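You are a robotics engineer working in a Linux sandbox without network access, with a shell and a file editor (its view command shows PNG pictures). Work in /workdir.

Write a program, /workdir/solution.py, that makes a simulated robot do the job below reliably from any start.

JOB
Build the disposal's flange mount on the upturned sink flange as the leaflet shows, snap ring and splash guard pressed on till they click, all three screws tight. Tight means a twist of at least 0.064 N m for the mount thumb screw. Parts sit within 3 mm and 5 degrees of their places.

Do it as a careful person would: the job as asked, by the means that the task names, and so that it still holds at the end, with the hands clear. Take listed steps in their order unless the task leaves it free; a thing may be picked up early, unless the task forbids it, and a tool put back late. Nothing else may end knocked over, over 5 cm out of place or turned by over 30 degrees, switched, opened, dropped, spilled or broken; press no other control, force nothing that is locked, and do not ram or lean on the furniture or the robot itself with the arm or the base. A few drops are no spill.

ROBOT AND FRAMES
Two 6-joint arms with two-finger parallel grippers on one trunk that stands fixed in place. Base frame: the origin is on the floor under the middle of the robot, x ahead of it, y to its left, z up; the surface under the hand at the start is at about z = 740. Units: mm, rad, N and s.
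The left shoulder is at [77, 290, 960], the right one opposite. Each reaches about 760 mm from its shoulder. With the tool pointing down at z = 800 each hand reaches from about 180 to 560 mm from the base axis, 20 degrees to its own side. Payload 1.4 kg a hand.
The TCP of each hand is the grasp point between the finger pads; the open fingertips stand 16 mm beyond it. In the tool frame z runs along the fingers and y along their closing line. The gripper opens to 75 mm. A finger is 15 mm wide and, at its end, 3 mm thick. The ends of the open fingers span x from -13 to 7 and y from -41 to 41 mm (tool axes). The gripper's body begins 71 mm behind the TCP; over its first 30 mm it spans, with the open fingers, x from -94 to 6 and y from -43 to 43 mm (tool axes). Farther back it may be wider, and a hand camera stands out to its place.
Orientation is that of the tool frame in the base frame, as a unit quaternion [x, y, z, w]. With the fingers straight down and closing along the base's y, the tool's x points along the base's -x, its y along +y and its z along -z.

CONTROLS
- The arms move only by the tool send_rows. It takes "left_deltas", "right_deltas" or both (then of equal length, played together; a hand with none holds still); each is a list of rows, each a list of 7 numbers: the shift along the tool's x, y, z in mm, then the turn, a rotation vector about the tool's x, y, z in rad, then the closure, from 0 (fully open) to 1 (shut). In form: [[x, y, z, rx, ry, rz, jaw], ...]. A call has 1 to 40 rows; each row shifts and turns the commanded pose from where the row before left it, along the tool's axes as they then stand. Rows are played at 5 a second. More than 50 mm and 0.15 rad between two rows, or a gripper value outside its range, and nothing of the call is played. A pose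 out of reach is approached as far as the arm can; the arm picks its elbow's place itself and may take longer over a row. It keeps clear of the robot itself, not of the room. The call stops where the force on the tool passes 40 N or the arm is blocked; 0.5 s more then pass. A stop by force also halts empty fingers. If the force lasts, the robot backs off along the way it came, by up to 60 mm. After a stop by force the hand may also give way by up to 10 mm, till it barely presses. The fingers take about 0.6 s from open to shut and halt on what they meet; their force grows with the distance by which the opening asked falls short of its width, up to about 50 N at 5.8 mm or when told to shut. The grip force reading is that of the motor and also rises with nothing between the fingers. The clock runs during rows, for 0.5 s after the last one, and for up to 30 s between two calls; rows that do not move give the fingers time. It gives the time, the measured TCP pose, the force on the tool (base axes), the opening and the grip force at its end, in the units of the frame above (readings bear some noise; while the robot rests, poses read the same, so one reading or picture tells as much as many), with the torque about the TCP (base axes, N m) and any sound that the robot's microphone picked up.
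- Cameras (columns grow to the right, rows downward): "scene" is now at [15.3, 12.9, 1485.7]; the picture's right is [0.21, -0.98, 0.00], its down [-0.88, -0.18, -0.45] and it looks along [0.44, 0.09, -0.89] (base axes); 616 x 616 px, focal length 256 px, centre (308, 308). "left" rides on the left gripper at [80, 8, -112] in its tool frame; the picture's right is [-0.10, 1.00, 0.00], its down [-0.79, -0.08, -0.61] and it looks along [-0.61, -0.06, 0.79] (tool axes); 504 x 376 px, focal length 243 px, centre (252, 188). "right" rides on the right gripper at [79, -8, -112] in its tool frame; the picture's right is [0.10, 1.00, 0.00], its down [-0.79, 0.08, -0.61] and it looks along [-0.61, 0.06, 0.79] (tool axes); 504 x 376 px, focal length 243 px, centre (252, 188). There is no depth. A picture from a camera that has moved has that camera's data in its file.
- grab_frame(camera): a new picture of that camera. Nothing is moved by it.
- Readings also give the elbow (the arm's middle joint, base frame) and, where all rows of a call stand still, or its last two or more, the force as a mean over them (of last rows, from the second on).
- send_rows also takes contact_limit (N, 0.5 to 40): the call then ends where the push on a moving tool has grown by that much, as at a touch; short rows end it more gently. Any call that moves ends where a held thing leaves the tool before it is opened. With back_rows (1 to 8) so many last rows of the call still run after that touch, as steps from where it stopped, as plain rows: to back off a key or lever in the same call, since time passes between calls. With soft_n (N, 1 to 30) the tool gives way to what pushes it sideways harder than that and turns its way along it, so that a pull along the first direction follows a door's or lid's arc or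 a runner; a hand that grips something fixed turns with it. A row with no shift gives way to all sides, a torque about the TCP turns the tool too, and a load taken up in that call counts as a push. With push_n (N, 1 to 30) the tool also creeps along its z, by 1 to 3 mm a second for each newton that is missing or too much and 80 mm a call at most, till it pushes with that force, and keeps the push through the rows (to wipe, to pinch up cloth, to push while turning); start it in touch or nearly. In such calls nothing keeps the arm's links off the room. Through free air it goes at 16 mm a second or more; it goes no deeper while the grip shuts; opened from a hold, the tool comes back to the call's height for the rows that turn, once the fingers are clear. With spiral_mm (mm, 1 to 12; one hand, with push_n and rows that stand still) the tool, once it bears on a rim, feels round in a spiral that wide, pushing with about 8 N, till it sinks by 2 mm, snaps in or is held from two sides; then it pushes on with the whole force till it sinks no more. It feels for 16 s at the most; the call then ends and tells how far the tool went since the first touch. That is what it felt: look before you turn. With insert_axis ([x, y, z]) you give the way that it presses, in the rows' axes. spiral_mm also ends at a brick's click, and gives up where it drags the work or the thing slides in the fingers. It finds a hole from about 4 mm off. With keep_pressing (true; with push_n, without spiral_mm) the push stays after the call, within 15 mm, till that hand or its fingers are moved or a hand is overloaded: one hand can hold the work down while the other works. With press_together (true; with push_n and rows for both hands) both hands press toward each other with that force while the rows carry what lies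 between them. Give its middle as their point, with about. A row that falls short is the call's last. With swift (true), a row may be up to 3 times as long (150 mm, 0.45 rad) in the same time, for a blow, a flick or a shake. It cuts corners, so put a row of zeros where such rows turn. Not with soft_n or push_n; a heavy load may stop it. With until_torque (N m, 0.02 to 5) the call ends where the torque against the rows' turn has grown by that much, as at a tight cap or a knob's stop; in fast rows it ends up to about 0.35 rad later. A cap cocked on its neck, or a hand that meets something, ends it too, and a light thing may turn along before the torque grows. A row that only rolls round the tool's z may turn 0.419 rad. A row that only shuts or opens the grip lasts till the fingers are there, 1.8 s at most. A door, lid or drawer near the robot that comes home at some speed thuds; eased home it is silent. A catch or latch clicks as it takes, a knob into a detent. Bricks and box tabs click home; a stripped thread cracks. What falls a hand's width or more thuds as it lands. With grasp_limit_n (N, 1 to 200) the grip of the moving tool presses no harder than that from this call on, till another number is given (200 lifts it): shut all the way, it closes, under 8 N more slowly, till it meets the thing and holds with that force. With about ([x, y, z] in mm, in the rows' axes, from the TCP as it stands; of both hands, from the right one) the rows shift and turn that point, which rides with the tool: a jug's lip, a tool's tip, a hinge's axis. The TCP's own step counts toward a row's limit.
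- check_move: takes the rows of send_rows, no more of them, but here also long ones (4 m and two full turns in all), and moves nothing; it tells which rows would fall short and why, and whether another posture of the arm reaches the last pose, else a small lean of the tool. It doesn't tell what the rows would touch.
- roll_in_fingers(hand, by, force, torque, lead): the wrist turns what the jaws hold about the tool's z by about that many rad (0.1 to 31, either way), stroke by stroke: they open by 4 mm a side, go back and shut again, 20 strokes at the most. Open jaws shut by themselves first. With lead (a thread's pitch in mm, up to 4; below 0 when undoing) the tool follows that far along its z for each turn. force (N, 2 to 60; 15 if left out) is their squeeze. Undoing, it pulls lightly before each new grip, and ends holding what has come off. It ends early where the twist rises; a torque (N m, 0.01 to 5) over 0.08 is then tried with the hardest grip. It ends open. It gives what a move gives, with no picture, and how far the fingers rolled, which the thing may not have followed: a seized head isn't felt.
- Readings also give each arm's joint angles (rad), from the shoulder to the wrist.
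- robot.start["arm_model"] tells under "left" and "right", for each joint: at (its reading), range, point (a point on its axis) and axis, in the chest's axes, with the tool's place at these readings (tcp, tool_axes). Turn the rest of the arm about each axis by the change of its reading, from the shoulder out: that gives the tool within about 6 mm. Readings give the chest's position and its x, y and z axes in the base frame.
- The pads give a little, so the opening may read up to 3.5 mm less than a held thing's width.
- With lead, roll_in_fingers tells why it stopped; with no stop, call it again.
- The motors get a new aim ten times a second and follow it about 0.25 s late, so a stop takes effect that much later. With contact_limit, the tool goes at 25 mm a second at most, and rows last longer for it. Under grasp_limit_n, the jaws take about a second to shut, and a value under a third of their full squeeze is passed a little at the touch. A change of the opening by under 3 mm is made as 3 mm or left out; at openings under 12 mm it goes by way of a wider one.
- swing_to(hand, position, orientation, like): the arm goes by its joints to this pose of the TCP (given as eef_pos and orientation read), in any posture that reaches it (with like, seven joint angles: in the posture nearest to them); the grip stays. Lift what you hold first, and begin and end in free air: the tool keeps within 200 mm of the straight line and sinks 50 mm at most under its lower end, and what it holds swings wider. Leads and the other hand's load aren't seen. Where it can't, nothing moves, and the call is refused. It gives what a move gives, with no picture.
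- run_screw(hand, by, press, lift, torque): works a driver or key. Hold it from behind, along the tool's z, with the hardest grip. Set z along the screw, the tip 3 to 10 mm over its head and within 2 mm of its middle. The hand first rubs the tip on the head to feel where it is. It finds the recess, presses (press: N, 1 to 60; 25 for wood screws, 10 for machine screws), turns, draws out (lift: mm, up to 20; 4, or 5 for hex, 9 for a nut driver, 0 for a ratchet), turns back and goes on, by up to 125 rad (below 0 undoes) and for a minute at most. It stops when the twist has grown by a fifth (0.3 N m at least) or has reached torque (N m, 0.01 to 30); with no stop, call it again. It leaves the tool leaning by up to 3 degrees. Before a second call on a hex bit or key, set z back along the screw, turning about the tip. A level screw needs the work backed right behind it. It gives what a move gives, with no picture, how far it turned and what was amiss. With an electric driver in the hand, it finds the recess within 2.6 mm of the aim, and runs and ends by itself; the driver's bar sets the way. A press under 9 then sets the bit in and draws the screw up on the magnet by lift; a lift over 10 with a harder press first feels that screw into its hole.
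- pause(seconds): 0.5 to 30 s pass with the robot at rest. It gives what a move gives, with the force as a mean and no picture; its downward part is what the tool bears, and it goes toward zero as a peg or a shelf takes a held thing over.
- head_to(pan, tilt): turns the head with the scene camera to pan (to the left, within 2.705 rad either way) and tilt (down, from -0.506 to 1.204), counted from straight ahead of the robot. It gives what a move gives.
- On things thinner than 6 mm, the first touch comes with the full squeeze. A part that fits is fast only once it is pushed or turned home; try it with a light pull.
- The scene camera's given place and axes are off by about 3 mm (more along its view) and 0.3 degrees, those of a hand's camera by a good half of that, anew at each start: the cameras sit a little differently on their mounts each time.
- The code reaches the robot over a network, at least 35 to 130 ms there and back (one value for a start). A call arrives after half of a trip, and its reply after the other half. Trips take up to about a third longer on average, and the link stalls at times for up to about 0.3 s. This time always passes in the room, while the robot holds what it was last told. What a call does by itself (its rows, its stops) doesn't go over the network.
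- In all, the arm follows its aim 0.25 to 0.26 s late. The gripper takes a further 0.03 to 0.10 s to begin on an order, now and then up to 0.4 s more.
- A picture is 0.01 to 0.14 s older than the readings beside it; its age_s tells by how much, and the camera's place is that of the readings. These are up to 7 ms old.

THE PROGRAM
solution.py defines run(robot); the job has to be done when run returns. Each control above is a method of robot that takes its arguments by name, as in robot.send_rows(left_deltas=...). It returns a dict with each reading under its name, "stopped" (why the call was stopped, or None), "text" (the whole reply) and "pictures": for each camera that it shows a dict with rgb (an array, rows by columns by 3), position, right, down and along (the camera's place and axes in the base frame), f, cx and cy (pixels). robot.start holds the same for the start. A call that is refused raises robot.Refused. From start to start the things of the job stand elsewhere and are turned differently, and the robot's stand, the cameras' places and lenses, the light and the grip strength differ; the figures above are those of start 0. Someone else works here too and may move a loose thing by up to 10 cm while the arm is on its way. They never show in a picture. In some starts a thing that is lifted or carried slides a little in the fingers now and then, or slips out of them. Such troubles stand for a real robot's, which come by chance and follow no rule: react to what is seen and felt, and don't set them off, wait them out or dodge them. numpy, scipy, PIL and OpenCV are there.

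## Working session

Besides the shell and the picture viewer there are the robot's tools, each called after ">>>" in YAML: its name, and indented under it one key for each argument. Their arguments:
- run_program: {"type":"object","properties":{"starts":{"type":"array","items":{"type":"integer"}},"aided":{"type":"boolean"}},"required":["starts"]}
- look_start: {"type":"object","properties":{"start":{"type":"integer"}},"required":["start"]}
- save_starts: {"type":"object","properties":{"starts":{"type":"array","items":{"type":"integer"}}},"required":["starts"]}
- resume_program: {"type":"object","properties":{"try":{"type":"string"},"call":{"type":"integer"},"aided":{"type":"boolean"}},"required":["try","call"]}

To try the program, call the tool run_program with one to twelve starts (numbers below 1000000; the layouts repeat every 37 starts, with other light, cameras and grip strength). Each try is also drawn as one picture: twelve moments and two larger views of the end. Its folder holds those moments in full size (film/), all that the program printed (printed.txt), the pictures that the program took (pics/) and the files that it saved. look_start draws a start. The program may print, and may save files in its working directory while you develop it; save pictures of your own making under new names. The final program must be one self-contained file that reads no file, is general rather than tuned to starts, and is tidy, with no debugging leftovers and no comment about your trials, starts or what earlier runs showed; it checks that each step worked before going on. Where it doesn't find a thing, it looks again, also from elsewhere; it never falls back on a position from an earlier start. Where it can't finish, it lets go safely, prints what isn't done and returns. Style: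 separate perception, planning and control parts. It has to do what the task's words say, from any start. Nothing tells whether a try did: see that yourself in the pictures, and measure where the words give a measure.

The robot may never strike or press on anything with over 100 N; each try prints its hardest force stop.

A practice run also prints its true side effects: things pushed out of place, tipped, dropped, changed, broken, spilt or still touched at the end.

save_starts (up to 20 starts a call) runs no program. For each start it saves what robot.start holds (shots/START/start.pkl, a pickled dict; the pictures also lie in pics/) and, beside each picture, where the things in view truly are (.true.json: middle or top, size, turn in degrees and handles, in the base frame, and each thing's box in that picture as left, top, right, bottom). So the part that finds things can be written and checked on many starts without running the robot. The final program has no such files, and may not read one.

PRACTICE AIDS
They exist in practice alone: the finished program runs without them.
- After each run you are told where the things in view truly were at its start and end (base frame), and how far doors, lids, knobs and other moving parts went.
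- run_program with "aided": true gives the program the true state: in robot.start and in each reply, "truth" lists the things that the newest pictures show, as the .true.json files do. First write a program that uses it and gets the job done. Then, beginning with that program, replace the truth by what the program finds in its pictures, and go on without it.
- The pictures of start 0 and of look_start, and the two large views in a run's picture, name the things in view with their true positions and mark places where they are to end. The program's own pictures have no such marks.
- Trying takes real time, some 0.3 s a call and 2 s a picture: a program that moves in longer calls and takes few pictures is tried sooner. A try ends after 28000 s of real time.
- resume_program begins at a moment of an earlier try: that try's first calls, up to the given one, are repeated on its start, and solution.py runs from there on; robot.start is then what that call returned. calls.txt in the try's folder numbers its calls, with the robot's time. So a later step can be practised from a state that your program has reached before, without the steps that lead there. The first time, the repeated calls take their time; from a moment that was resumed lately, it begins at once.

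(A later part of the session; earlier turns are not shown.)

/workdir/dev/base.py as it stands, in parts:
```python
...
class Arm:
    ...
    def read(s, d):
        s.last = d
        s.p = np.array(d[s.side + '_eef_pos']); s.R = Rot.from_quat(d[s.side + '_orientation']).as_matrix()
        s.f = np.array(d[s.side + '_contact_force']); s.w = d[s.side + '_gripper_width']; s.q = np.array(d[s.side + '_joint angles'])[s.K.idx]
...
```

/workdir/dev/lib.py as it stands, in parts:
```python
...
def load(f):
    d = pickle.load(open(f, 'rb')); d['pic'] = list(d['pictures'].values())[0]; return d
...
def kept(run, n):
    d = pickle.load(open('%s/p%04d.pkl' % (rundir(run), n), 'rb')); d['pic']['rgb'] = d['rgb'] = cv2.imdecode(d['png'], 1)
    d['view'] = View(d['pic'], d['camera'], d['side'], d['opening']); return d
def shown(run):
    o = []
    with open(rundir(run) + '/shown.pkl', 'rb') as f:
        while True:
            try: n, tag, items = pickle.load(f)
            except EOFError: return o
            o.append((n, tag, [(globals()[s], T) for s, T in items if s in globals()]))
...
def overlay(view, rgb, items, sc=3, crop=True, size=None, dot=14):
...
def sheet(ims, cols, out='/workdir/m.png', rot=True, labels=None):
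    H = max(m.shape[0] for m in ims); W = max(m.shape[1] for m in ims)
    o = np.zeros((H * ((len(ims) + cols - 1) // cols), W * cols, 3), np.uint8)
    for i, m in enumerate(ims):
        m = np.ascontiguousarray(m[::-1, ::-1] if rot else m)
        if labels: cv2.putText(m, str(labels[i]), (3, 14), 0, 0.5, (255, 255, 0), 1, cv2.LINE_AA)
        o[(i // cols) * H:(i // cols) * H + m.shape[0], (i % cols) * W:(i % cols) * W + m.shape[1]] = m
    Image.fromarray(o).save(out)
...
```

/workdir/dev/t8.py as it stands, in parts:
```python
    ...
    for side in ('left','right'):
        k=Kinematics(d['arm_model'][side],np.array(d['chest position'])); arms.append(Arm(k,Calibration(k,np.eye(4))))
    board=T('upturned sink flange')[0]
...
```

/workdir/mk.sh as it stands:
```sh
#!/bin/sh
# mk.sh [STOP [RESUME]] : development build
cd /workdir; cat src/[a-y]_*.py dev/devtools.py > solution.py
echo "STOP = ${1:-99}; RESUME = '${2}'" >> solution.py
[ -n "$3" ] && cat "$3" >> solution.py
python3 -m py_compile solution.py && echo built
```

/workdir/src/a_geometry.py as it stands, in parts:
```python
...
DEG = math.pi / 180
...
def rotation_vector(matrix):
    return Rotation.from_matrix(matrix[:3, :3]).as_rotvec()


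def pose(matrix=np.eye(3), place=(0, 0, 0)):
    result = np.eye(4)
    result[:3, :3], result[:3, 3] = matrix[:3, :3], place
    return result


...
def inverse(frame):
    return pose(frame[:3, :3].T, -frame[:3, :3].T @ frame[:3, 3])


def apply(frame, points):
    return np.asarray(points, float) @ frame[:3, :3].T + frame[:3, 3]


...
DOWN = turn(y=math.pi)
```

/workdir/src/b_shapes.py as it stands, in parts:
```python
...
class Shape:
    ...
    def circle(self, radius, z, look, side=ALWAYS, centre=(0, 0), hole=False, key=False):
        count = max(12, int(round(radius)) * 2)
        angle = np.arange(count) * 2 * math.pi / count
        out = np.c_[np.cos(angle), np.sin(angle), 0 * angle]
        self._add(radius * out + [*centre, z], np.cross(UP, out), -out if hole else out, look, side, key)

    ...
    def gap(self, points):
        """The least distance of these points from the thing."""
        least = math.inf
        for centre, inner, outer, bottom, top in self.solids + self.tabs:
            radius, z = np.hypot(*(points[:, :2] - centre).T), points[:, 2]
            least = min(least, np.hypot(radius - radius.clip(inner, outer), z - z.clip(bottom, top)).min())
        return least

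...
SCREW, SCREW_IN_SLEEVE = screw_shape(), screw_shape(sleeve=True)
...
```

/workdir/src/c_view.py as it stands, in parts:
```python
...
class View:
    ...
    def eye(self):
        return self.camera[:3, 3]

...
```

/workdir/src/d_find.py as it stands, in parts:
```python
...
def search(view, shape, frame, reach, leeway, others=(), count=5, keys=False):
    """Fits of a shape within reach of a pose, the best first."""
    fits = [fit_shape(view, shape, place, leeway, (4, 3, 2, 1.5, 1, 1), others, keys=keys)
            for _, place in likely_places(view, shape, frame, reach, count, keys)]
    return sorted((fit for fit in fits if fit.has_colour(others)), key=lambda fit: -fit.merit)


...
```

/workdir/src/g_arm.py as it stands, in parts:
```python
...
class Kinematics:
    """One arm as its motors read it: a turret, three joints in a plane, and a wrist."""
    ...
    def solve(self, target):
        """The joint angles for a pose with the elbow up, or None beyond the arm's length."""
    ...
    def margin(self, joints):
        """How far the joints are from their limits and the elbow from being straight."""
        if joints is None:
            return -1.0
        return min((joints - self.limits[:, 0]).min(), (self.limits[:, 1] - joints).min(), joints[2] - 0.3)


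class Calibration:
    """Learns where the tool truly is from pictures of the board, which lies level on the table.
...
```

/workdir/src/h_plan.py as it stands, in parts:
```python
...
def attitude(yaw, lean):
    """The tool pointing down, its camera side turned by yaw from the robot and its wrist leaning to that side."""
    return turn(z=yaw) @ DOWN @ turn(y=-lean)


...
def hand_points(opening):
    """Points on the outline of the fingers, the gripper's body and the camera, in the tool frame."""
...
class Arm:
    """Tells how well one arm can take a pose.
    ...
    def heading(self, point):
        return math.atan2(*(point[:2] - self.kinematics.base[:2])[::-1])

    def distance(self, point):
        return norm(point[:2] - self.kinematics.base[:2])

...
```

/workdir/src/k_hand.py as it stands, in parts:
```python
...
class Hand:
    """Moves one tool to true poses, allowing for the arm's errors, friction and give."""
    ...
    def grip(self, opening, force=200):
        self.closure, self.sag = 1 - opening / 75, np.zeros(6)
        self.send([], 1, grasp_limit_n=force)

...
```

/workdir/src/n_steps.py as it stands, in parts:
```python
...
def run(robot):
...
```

View /workdir/m.png

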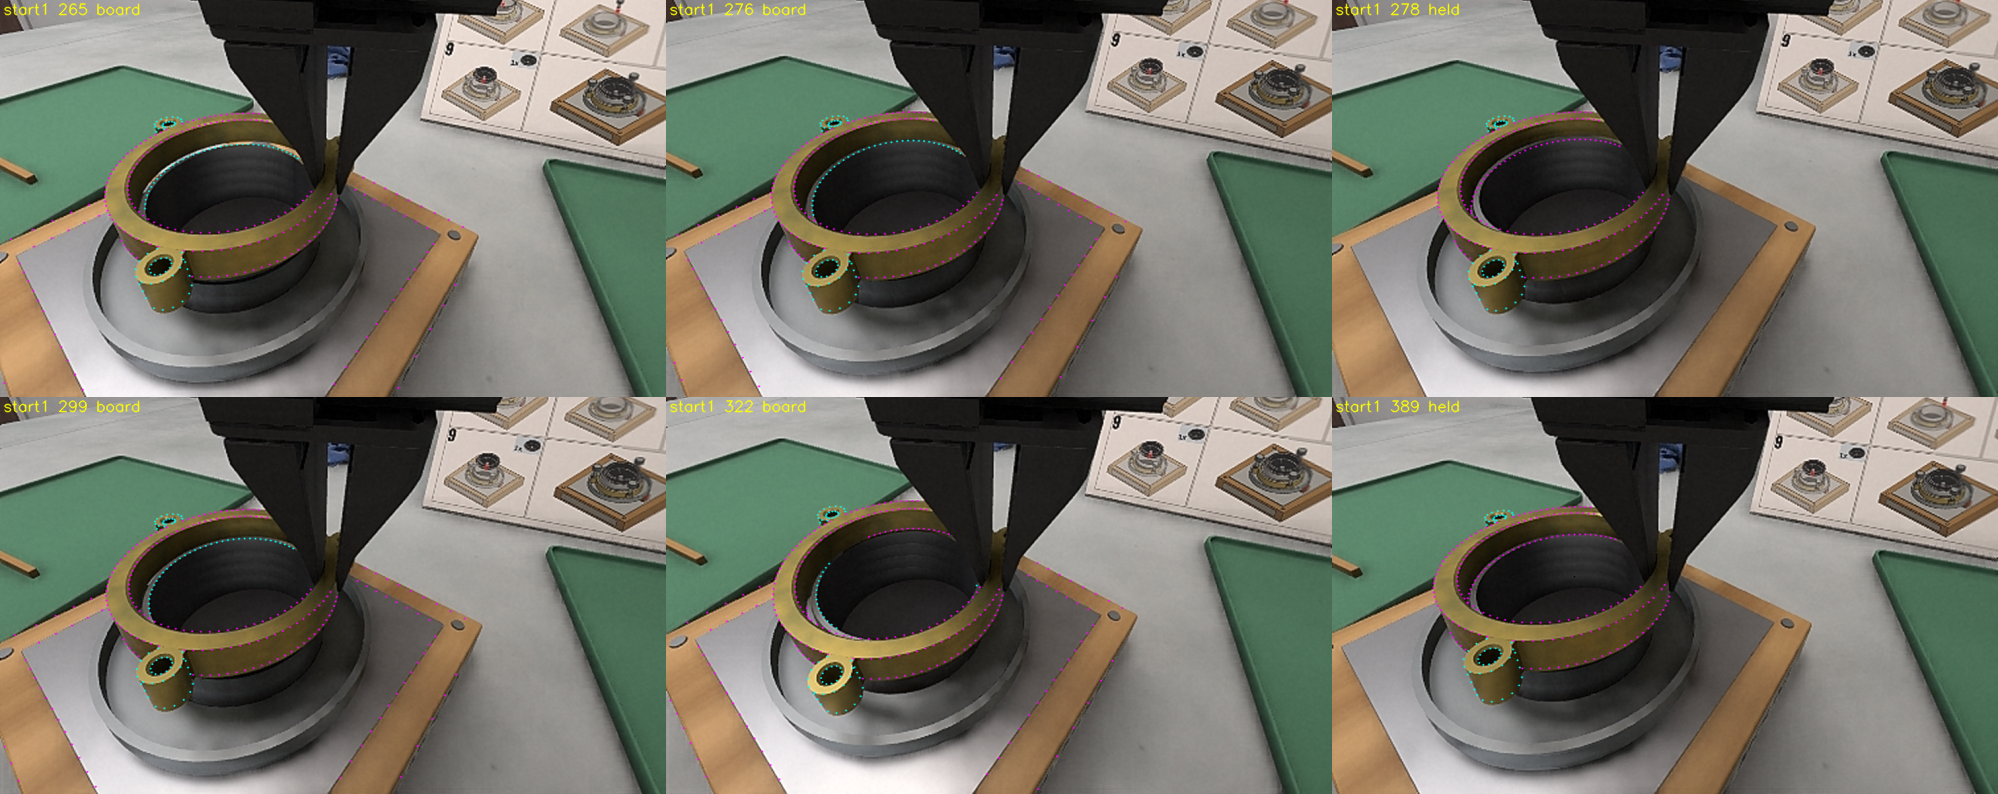

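```bash
cd /workdir; cat > dev/zz.py <<'E'
"""zz.py cols u0 v0 w h dots RUN n... : fixed crop with overlay"""
exec(open('/workdir/dev/lib.py').read())
cols,u0,v0,w,h,dots=map(int,sys.argv[1:7]); ims=[];labels=[]
for a in sys.argv[7:]:
    if '_start' in a: run=a; S=shown(run); continue
    n=int(a); d=kept(run,n); items={}
    for m,t,i in S:
        if m==n:
            for s,T in i: items[(id(s),*(np.round(T[:2,3]/30) if s in (SCREW,SCREW_IN_SLEEVE) else ()))]=(s,T)
    sc=2000/cols/w; im=overlay(d['view'],d['rgb'],list(items.values()) if dots else [],sc,False,dot=18)
    ims.append(im[int(v0*sc):int((v0+h)*sc),int(u0*sc):int((u0+w)*sc)]); labels.append('%s %d'%(run.split('_')[-1],n))
sheet(ims,cols,labels=labels)
E
python3 dev/zz.py 5 200 90 100 130 1 038_start0 379 383 387 402 404 038_start5 541 545 549 555 557
```

```text
(no output)
```

View /workdir/m.png

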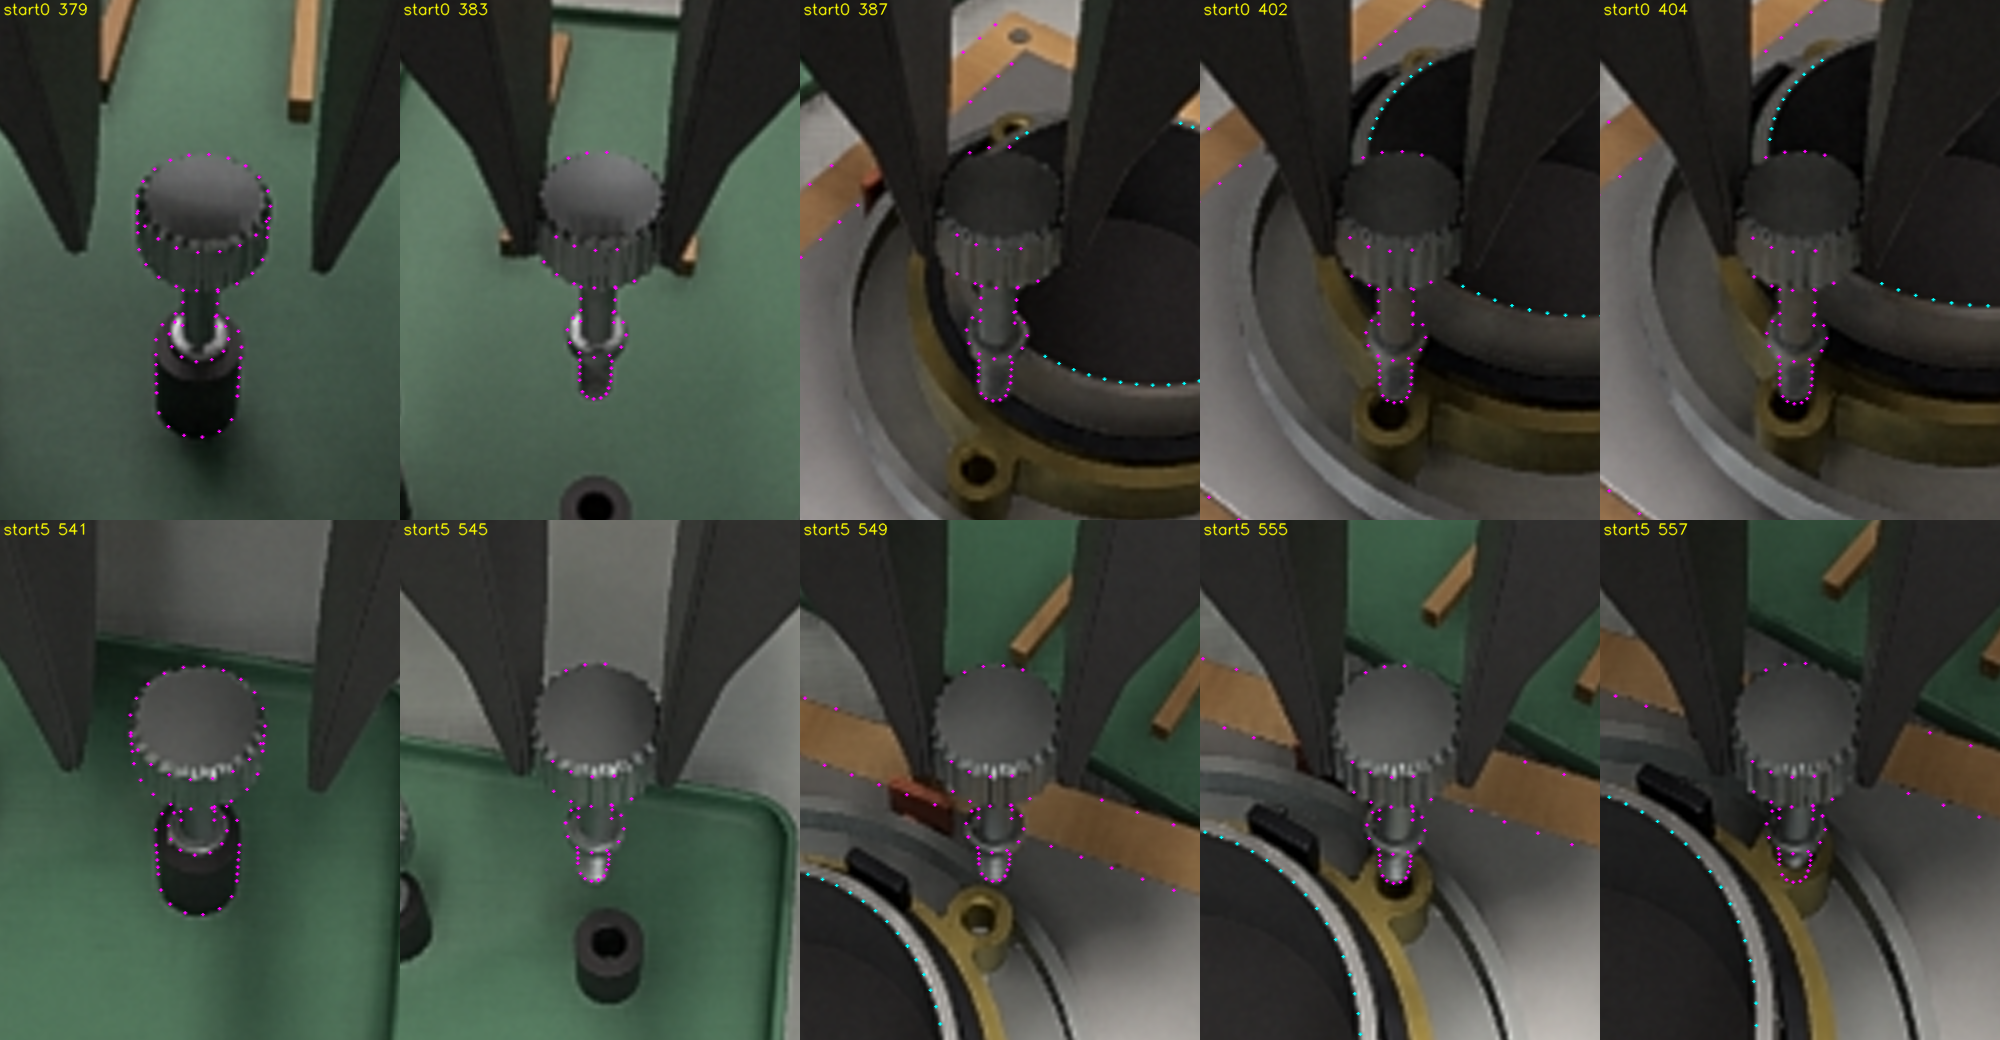

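```bash
cd /workdir; python3 dev/zz.py 5 170 30 170 170 0 038_start0 229 233 235 237 239 241 256 258 260 264; cut -c1-200 runs/038_start5/out.txt | sed -n '/CHECKPOINT turn the snap/,/CHECKPOINT put in screw 1/p' | grep -v "settle\|refit\|board sup"
```

```text
 370 CHECKPOINT turn the snap ring t=508
 374       profile 190 peak 0.07 rival 0.04
 376       profile 121 peak 0.09 rival 0.07
 378       profile 121 peak 0.13 rival 0.13
 380       profile 121 peak 0.13 rival 0.11
 382       profile 170 peak 0.13 rival 0.13
 396       profile 189 peak 0.08 rival 0.00
 398       profile 189 peak 0.08 rival 0.04
 400       profile 338 peak 0.20 rival 0.08
 402       profile 336 peak 0.45 rival 0.08
 402    turn snap ring [0.3 -0.5 58.0 | yaw -24.0 tilt 0.0,0.0] noted [0.0 0.0 58.0 | yaw -0.0 tilt 0.0,0.0] TRUE (-1 0 58 y-24 t0)
 416       profile 190 peak 0.09 rival 0.01
 418       profile 190 peak 0.09 rival 0.04
 420       profile 343 peak 0.17 rival 0.09
 422       profile 346 peak 0.43 rival 0.09
 422    turn snap ring [0.5 -0.6 58.0 | yaw -14.0 tilt 0.0,0.0] noted [0.5 -0.3 58.0 | yaw -0.0 tilt 0.0,0.0] TRUE (-1 0 58 y-13 t0)
 436       profile 190 peak 0.06 rival 0.01
 438       profile 190 peak 0.06 rival 0.03
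 440       profile 344 peak 0.16 rival 0.06
 442       profile 346 peak 0.44 rival 0.06
 442    turn snap ring [0.7 -0.2 58.0 | yaw -14.0 tilt 0.0,0.0] noted [0.7 -0.4 58.0 | yaw -0.0 tilt 0.0,0.0] TRUE (0 0 58 y-12 t0)
 456       profile 189 peak 0.05 rival 0.01
 458       profile 189 peak 0.05 rival 0.05
 460       profile 344 peak 0.18 rival 0.09
 462       profile 348 peak 0.45 rival 0.09
 462    turn snap ring [0.6 0.0 58.0 | yaw -12.0 tilt 0.0,0.0] noted [0.7 -0.1 58.0 | yaw 0.0 tilt 0.0,0.0] TRUE (0 1 58 y-10 t0)
 476       profile 190 peak 0.08 rival 0.01
 478       profile 190 peak 0.08 rival 0.05
 480       profile 121 peak 0.16 rival 0.15
 482       profile 348 peak 0.43 rival 0.16
 482    turn snap ring [0.7 0.0 58.0 | yaw -12.0 tilt 0.0,0.0] noted [0.6 0.2 58.0 | yaw 0.0 tilt 0.0,0.0] TRUE (-1 1 58 y-10 t0)
 482 CHECKPOINT press the snap ring home t=695
 510    tips [17.    4.44 61.17]
 511       press 6 [ 1.1 -0.1  8.1] lead 23
 512       press 8 [ 1.9 -0.6  9.5] lead 30
 513       press 10 [ 0.5 -0.5 10.8] lead 37
 514       press 12 [ 0.3  0.2 11.8] lead 43
 515       press 14 [-0.2  0.3 12.8] lead 50
 516       press 16 [-0.8 -0.9 14.4] lead 56
 517       press 18 [-0.3  0.  18. ] lead 63
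 518       press 20 [ 0.7 -0.8 18.9] lead 70
 519    [t=741 send_rows {}] ['heard: snap']
 519       press 22 [ 0.5  1.7 20.2] lead 75
 522       mounted snap ring sup 0.95 share 0.28 [-0.2 -0.1 56.9 | yaw -12.0 tilt 1.1,0.5] TRUE (-1 0 56 y-10 t0)
 522 CHECKPOINT put in screw 1 t=744
```

View /workdir/m.png

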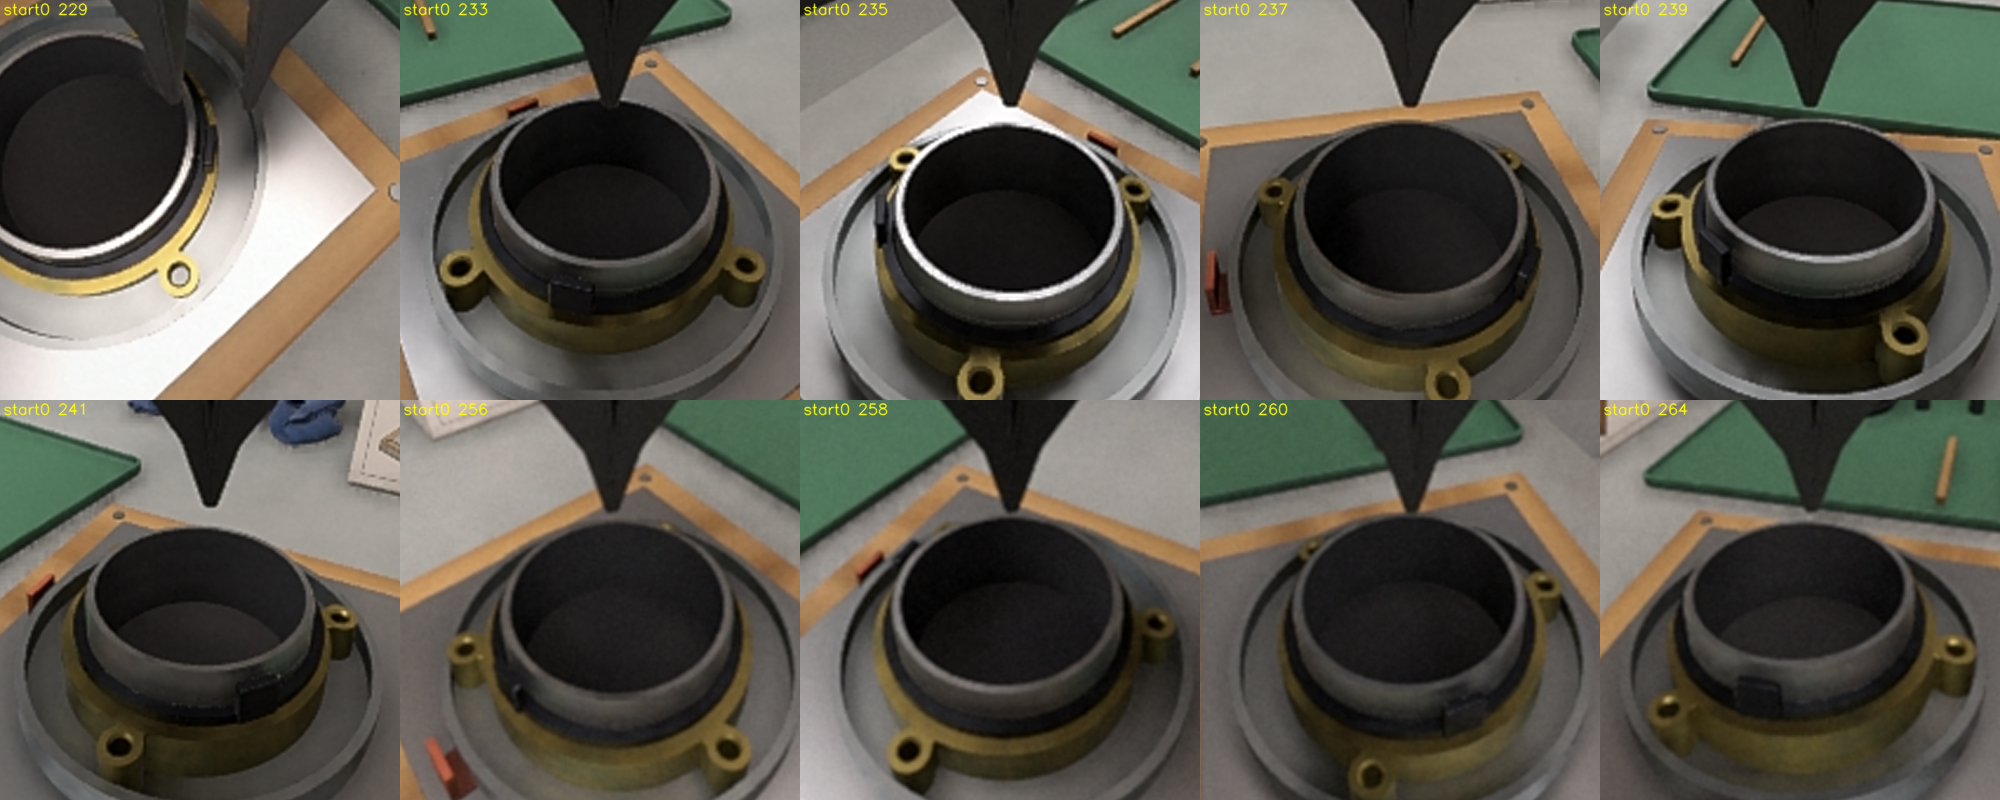

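```bash
cd /workdir; cat > dev/x_body.py <<'E'

def run(robot):
    hand = Hand(robot, 'left'); rng = np.random.default_rng(int(abs(robot.start['left_eef_pos'][0]) * 10)); out = []
    hand.grip(0); k = hand.kinematics
    while len(out) < 330:
        p = np.array([rng.uniform(170, 340), rng.uniform(100, 450), rng.uniform(760, 990)])
        yaw = hand.arm.heading(p) + rng.uniform(-104, 104) * DEG; lean = rng.uniform(-10, 35) * DEG
        T = pose(attitude(yaw, lean), p); j = k.solve(T)
        if k.margin(j) < 0.06: continue
        body = hand.arm.body.gap(apply(T, hand_points(0)))
        if body < 0.1: continue
        W = apply(T, k.wrist)
        if hand.arm.distance(W) > 190: continue
        h = hand.arm.heading(p); mid = pose(T, (*(k.base[:2] + 330 * np.array([math.cos(h), math.sin(h)])), max(p[2], 900)))
        rows = []; last = hand.aim
        for F in (pose(DOWN, mid[:3, 3]), mid, T):
            s = inverse(last) @ F; last = F; rows.append([*map(float, s[:3, 3]), *map(float, rotation_vector(s)), 1.0])
        try: text = robot.check_move(left_deltas=rows)['text']
        except robot.Refused as e: text = 'REFUSED ' + str(e)
        out.append((T, j, body, text))
    pickle.dump(out, open('body.pkl', 'wb'))
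E
./mk.sh 99 "" dev/x_body.py
python3 - <<'E'
import re,glob,numpy as np
for f in glob.glob('/workdir/runs/038*/out.txt'):
    cur=None; acc={}
    for l in open(f):
        m=re.search(r'held (\w+ \w+)',l)
        if m: cur=m.group(1)
        if 'mounted' in l or 'found' in l or 'refit' in l: cur=None
        m=re.search(r'settle.* f \[([^\]]*)\]',l)
        if m: acc.setdefault(cur,[]).append([float(x) for x in m.group(1).split()])
    print(f,{k:(len(v),np.median(np.array(v)[:,2]).round(1)) for k,v in acc.items()})
E
grep "fiber gasket" runs/038_start5/out.txt | grep "turn\|mounted" | cut -c1-200
```

```text
built
/workdir/runs/038_start7/out.txt {}
/workdir/runs/038_start1/out.txt {None: (7, np.float64(0.9)), 'fiber gasket': (9, np.float64(0.5)), 'backup ring': (16, np.float64(-0.9)), 'mounting ring': (40, np.float64(-1.5))}
/workdir/runs/038_start5/out.txt {None: (47, np.float64(0.6)), 'fiber gasket': (15, np.float64(0.3)), 'backup ring': (6, np.float64(-1.0)), 'mounting ring': (17, np.float64(-1.6)), 'snap ring': (3, np.float64(0.3)), 'thumb screw': (27, np.float64(0.2))}
/workdir/runs/038_start0/out.txt {None: (20, np.float64(0.6)), 'fiber gasket': (3, np.float64(0.1)), 'backup ring': (2, np.float64(-1.0)), 'mounting ring': (7, np.float64(-1.4)), 'snap ring': (8, np.float64(0.4)), 'thumb screw': (34, np.float64(0.4))}
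 143       mounted fiber gasket sup 0.83 share 0.44 [-0.9 -0.1 34.8 | yaw -59.4 tilt 0.4,0.5] TRUE (-1 1 34 y-60 t0)
 143 CHECKPOINT turn the fiber gasket t=213
 150    turn fiber gasket [-1.4 0.5 34.0 | yaw -59.0 tilt 0.0,0.0] noted [0.0 0.0 34.0 | yaw -60.0 tilt 0.0,0.0] TRUE (-1 1 34 y-60 t0)
 165    turn fiber gasket [1.0 0.3 34.0 | yaw -3.5 tilt 0.0,0.0] noted [-1.2 -0.9 34.0 | yaw -0.0 tilt 0.0,0.0] TRUE (1 0 34 y-3 t0)
 179    turn fiber gasket [1.1 0.3 34.0 | yaw -3.4 tilt 0.0,0.0] noted [1.0 0.4 34.0 | yaw 0.0 tilt 0.0,0.0] TRUE (1 0 34 y-3 t0)
 193    turn fiber gasket [1.0 0.3 34.0 | yaw -3.5 tilt 0.0,0.0] noted [1.1 0.4 34.0 | yaw 0.0 tilt 0.0,0.0] TRUE (1 0 34 y-3 t0)
```

>>> run_program:
  starts: [0,7]
  aided: true

```text
start 0: the program ran to its end; ended at 21 s after 331 calls; force stops 0; side effects: none; picture: runs/039_start0/film.png
truly, at the start (base frame, mm): upturned sink flange middle [357.0, 88.0, 777.0], turned 88.0 degrees; fiber gasket middle [331.0, 405.0, 760.0], turned -179.0 degrees; backup ring middle [519.0, 377.0, 750.0], turned 134.0 degrees; mounting ring middle [458.0, -165.0, 752.0], turned -93.0 degrees; snap ring middle [252.0, -92.0, 759.0], turned -2.0 degrees; mount thumb screw middle [240.0, -270.0, 773.0], turned -93.0 degrees; mount thumb screw middle [290.0, -272.0, 773.0], turned -93.0 degrees; mount thumb screw middle [339.0, -275.0, 773.0], turned -93.0 degrees; splash guard middle [405.0, -276.0, 754.0], turned -93.0 degrees; mounting ring tray middle [368.0, -201.0, 751.0], turned -93.0 degrees; backup ring tray middle [420.0, 359.0, 746.0], turned -99.0 degrees; flange mount leaflet middle [691.0, -159.0, 873.0], turned -94.0 degrees
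truly, at the end (base frame, mm): upturned sink flange middle [357.0, 88.0, 777.0], turned 88.0 degrees; fiber gasket middle [331.0, 405.0, 760.0], turned -179.0 degrees; backup ring middle [519.0, 377.0, 750.0], turned 134.0 degrees; mounting ring middle [458.0, -165.0, 752.0], turned -93.0 degrees; snap ring middle [252.0, -92.0, 759.0], turned -2.0 degrees; mount thumb screw middle [240.0, -270.0, 773.0], turned -93.0 degrees; mount thumb screw middle [290.0, -272.0, 773.0], turned -93.0 degrees; mount thumb screw middle [339.0, -275.0, 773.0], turned -93.0 degrees; splash guard middle [405.0, -276.0, 754.0], turned -93.0 degrees; mounting ring tray middle [368.0, -201.0, 751.0], turned -93.0 degrees; backup ring tray middle [420.0, 359.0, 746.0], turned -99.0 degrees; flange mount leaflet middle [691.0, -159.0, 873.0], turned -94.0 degrees

start 7: the program ran to its end; ended at 18 s after 331 calls; force stops 0; side effects: none; picture: runs/039_start7/film.png
truly, at the start (base frame, mm): upturned sink flange middle [368.0, 29.0, 777.0], turned -78.0 degrees; fiber gasket middle [227.0, 335.0, 760.0], turned 81.0 degrees; backup ring middle [439.0, 296.0, 750.0], turned -92.0 degrees; mounting ring middle [462.0, -207.0, 752.0], turned -89.0 degrees; snap ring middle [329.0, -178.0, 756.0], turned 177.0 degrees; mount thumb screw middle [252.0, -327.0, 773.0], turned -89.0 degrees; mount thumb screw middle [302.0, -326.0, 773.0], turned -89.0 degrees; mount thumb screw middle [352.0, -324.0, 773.0], turned -89.0 degrees; splash guard middle [416.0, -321.0, 754.0], turned -89.0 degrees; backup ring tray middle [364.0, 298.0, 746.0], turned -92.0 degrees; mounting ring tray middle [375.0, -249.0, 751.0], turned -89.0 degrees
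truly, at the end (base frame, mm): upturned sink flange middle [368.0, 29.0, 777.0], turned -78.0 degrees; fiber gasket middle [227.0, 335.0, 760.0], turned 81.0 degrees; backup ring middle [439.0, 296.0, 750.0], turned -92.0 degrees; mounting ring middle [462.0, -207.0, 752.0], turned -89.0 degrees; snap ring middle [329.0, -178.0, 756.0], turned 177.0 degrees; mount thumb screw middle [252.0, -327.0, 773.0], turned -89.0 degrees; mount thumb screw middle [302.0, -326.0, 773.0], turned -89.0 degrees; mount thumb screw middle [352.0, -324.0, 773.0], turned -89.0 degrees; splash guard middle [416.0, -321.0, 754.0], turned -89.0 degrees; backup ring tray middle [364.0, 298.0, 746.0], turned -92.0 degrees; mounting ring tray middle [375.0, -249.0, 751.0], turned -89.0 degrees
```

```bash
cd /workdir; cat > dev/t10.py <<'E'
exec(open('/workdir/dev/lib.py').read())
import re, collections
d=pickle.load(open('shots/0/start.pkl','rb')); k=Kinematics(d['arm_model']['left'],np.array(d['chest position'])); arm=Arm(k,Calibration(k,np.eye(4)))
print('wrist',k.wrist,'base',k.base,'points',k.points,'links',k.links, 'limits', k.limits)
D=[x for f in glob.glob('runs/039*/body.pkl') for x in pickle.load(open(f,'rb'))]
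print(collections.Counter(re.sub(r'[\d.]+','N',t)[:130] for *_,t in D).most_common(8))
rows=[]
for T,j,body,t in D:
    bad='body' in t; m=re.search(r'short by ([\d.]+)',t); W=apply(T,k.wrist)
    rows.append((bad,float(m.group(1)) if m else 0,arm.distance(W),W[2],body,j[1],j[2],j[3],T[2,3],-math.asin(T[2,0])/DEG))
R=np.array(rows); print(len(R),R[:,0].sum())
im=np.full((700,1400,3),255,np.uint8)
for r in R:
    c=(255,0,0) if r[0] else (0,150,0)
    cv2.circle(im,(int(r[2]*3.4),int(700-(r[3]-900)*2)),4 if r[4]>15 else 2,c,-1)
    cv2.circle(im,(int(700+r[2]*3.4),int(690-min(r[4],130)*5)),3,c,-1)
for x in range(0,200,20): cv2.putText(im,str(x),(int(x*3.4),15),0,.4,(0,0,0)); cv2.putText(im,str(x),(700+int(x*3.4),15),0,.4,(0,0,0))
for z in range(900,1250,50): cv2.putText(im,str(z),(0,int(700-(z-900)*2)),0,.4,(0,0,0))
for z in range(0,131,10): cv2.putText(im,str(z),(700,690-z*5),0,.4,(0,0,0))
Image.fromarray(im).save('m.png')
E
python3 dev/t10.py
```

```text
wrist [ -43.94    0.01 -166.24] base [ 60.  300.1 919.2] points [[  60.   300.1  919.2]
 [  77.4  290.2  960.1]
 [ 128.2  261.4 1217.6]
 [ 347.5  136.9 1210.7]
 [ 382.2  117.2 1136.9]
 [ 348.1  136.8 1101.4]] links [ 20.02 +40.9j   58.4 +257.5j  252.18  -6.9j    0.38 -74.02j] limits [[-2.58  3.02]
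 [-1.54  2.06]
 [ 0.03  3.05]
 [-1.54  1.54]
 [ 0.03  3.11]
 [-2.06  2.06]]
[('every row is in reach', 638), ("left hand would fall short: row N (row N: the arm would meet the robot's body; short by N mm and N rad; no clear posture reaches t", 22)]
660 22.0
```

View /workdir/m.png

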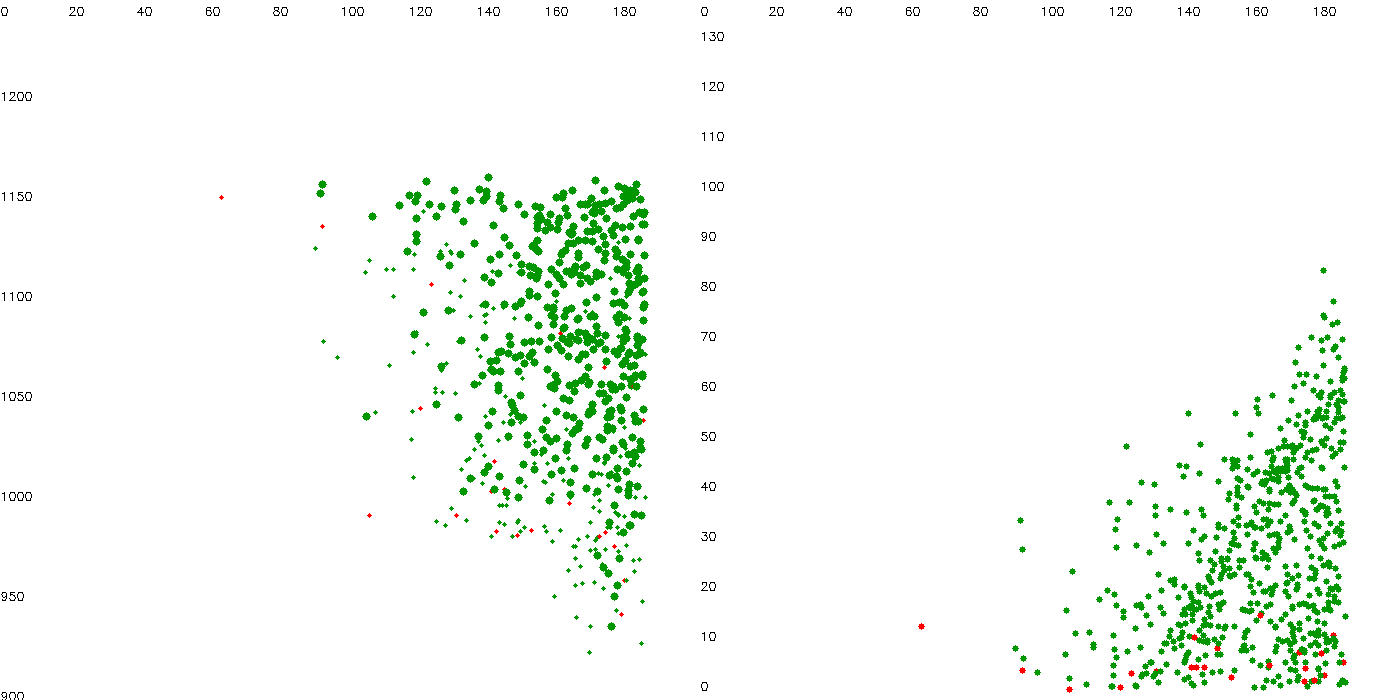

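```bash
cd /workdir; cat >> dev/t10.py <<'E'
P=hand_points(0)
for T,j,body,t in sorted(D,key=lambda x:x[2]):
    if 'body' in t:
        Q=apply(T,P); g=[arm.body.gap(q[None]) for q in Q]; i=np.argmin(g); cam=apply(T,(104,0,-108))
        print('gap %.1f'%body,'pt',P[i],'at',Q[i],'r %.0f'%arm.distance(Q[i]),'cam',cam,'r %.0f'%arm.distance(cam),'lean %.0f'%(-math.asin(T[2,0])/DEG),re.search(r'row \d',t).group(0),re.search(r'short by ([\d.]+)',t).group(1))
E
python3 dev/t10.py | tail -22
```

```text
gap 0.1 pt [ 104.  -15. -108.] at [ 65.96 384.19 878.13] r 84 cam [ 74.79 396.32 878.13] r 97 lean 25 row 3 5.0
gap 0.5 pt [ 104.   15. -108.] at [ 40.28 242.55 950.21] r 61 cam [ 41.77 227.62 950.21] r 75 lean 15 row 3 23.0
gap 1.7 pt [ 104.   15. -108.] at [121.38 293.6  958.21] r 62 cam [117.52 279.1  958.21] r 61 lean 21 row 3 8.0
gap 1.8 pt [-56.75  -1.   -45.  ] at [158.55 151.27 868.03] r 179 cam [289.2  264.13 870.18] r 232 lean 21 row 3 17.0
gap 2.5 pt [  7. -67. -71.] at [117.25 364.51 880.54] r 86 cam [ 80.12 481.54 894.41] r 183 lean 13 row 3 15.0
gap 2.8 pt [ 104.   15. -108.] at [158.71 194.63 828.72] r 144 cam [168.84 183.57 828.72] r 159 lean 34 row 3 17.0
gap 3.3 pt [ 104.  -15. -108.] at [  61.93  273.78 1013.3 ] r 26 cam [  59.88  288.63 1013.3 ] r 11 lean 15 row 3 35.0
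gap 3.8 pt [-56.75  -1.   -45.  ] at [158.94 186.89 880.47] r 150 cam [216.88 349.12 892.04] r 164 lean 18 row 3 13.0
gap 3.9 pt [ 104.  -15. -108.] at [  45.63  283.77 1013.87] r 22 cam [  51.88  297.41 1013.87] r 9 lean 29 row 3 31.0
gap 4.3 pt [  7. -67. -71.] at [125.82 381.47 882.31] r 105 cam [ 76.53 492.28 905.93] r 193 lean 8 row 3 13.0
gap 4.4 pt [  6.6  20.  -45. ] at [155.46 350.4  879.16] r 108 cam [184.21 249.84 933.17] r 134 lean 5 row 3 4.0
gap 4.4 pt [  7.  67. -71.] at [128.37 332.14 882.44] r 76 cam [235.3  274.39 904.72] r 177 lean 8 row 3 20.0
gap 4.5 pt [  6.6  20.  -45. ] at [154.99 368.7  876.82] r 117 cam [192.25 266.29 921.32] r 137 lean 10 row 3 8.0
gap 4.9 pt [-56.75   1.   -45.  ] at [147.03 439.05 882.87] r 164 cam [286.9  341.31 909.17] r 231 lean 13 row 3 15.0
gap 5.5 pt [ 104.   15. -108.] at [ 92.94 243.29 940.26] r 66 cam [ 83.62 231.54 940.26] r 73 lean 17 row 3 6.0
gap 7.2 pt [ 104.   15. -108.] at [163.14 192.93 820.87] r 149 cam [174.8  183.49 820.87] r 164 lean 29 row 3 11.0
gap 7.5 pt [-56.75   1.   -45.  ] at [154.22 449.68 861.04] r 177 cam [279.08 345.14 918.42] r 224 lean 2 row 3 10.0
gap 8.3 pt [-60. -67. -71.] at [149.95 308.19 886.34] r 90 cam [132.75 482.39 932.3 ] r 196 lean -3 row 3 3.0
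gap 10.4 pt [  6.6  15.  -32. ] at [160.5  378.02 876.06] r 127 cam [205.44 271.46 922.05] r 148 lean 16 row 3 4.0
gap 10.9 pt [ 104.  -15. -108.] at [  90.21  292.35 1020.94] r 31 cam [  97.94  305.21 1020.94] r 38 lean -9 row 3 5.0
gap 12.8 pt [ 104.  -15. -108.] at [  36.    279.37 1022.78] r 32 cam [  32.01  293.83 1022.78] r 29 lean 32 row 3 19.0
gap 14.9 pt [ 104.  -15. -108.] at [  78.53  295.44 1024.88] r 19 cam [  74.85  309.99 1024.88] r 18 lean 0 row 3 17.0
```

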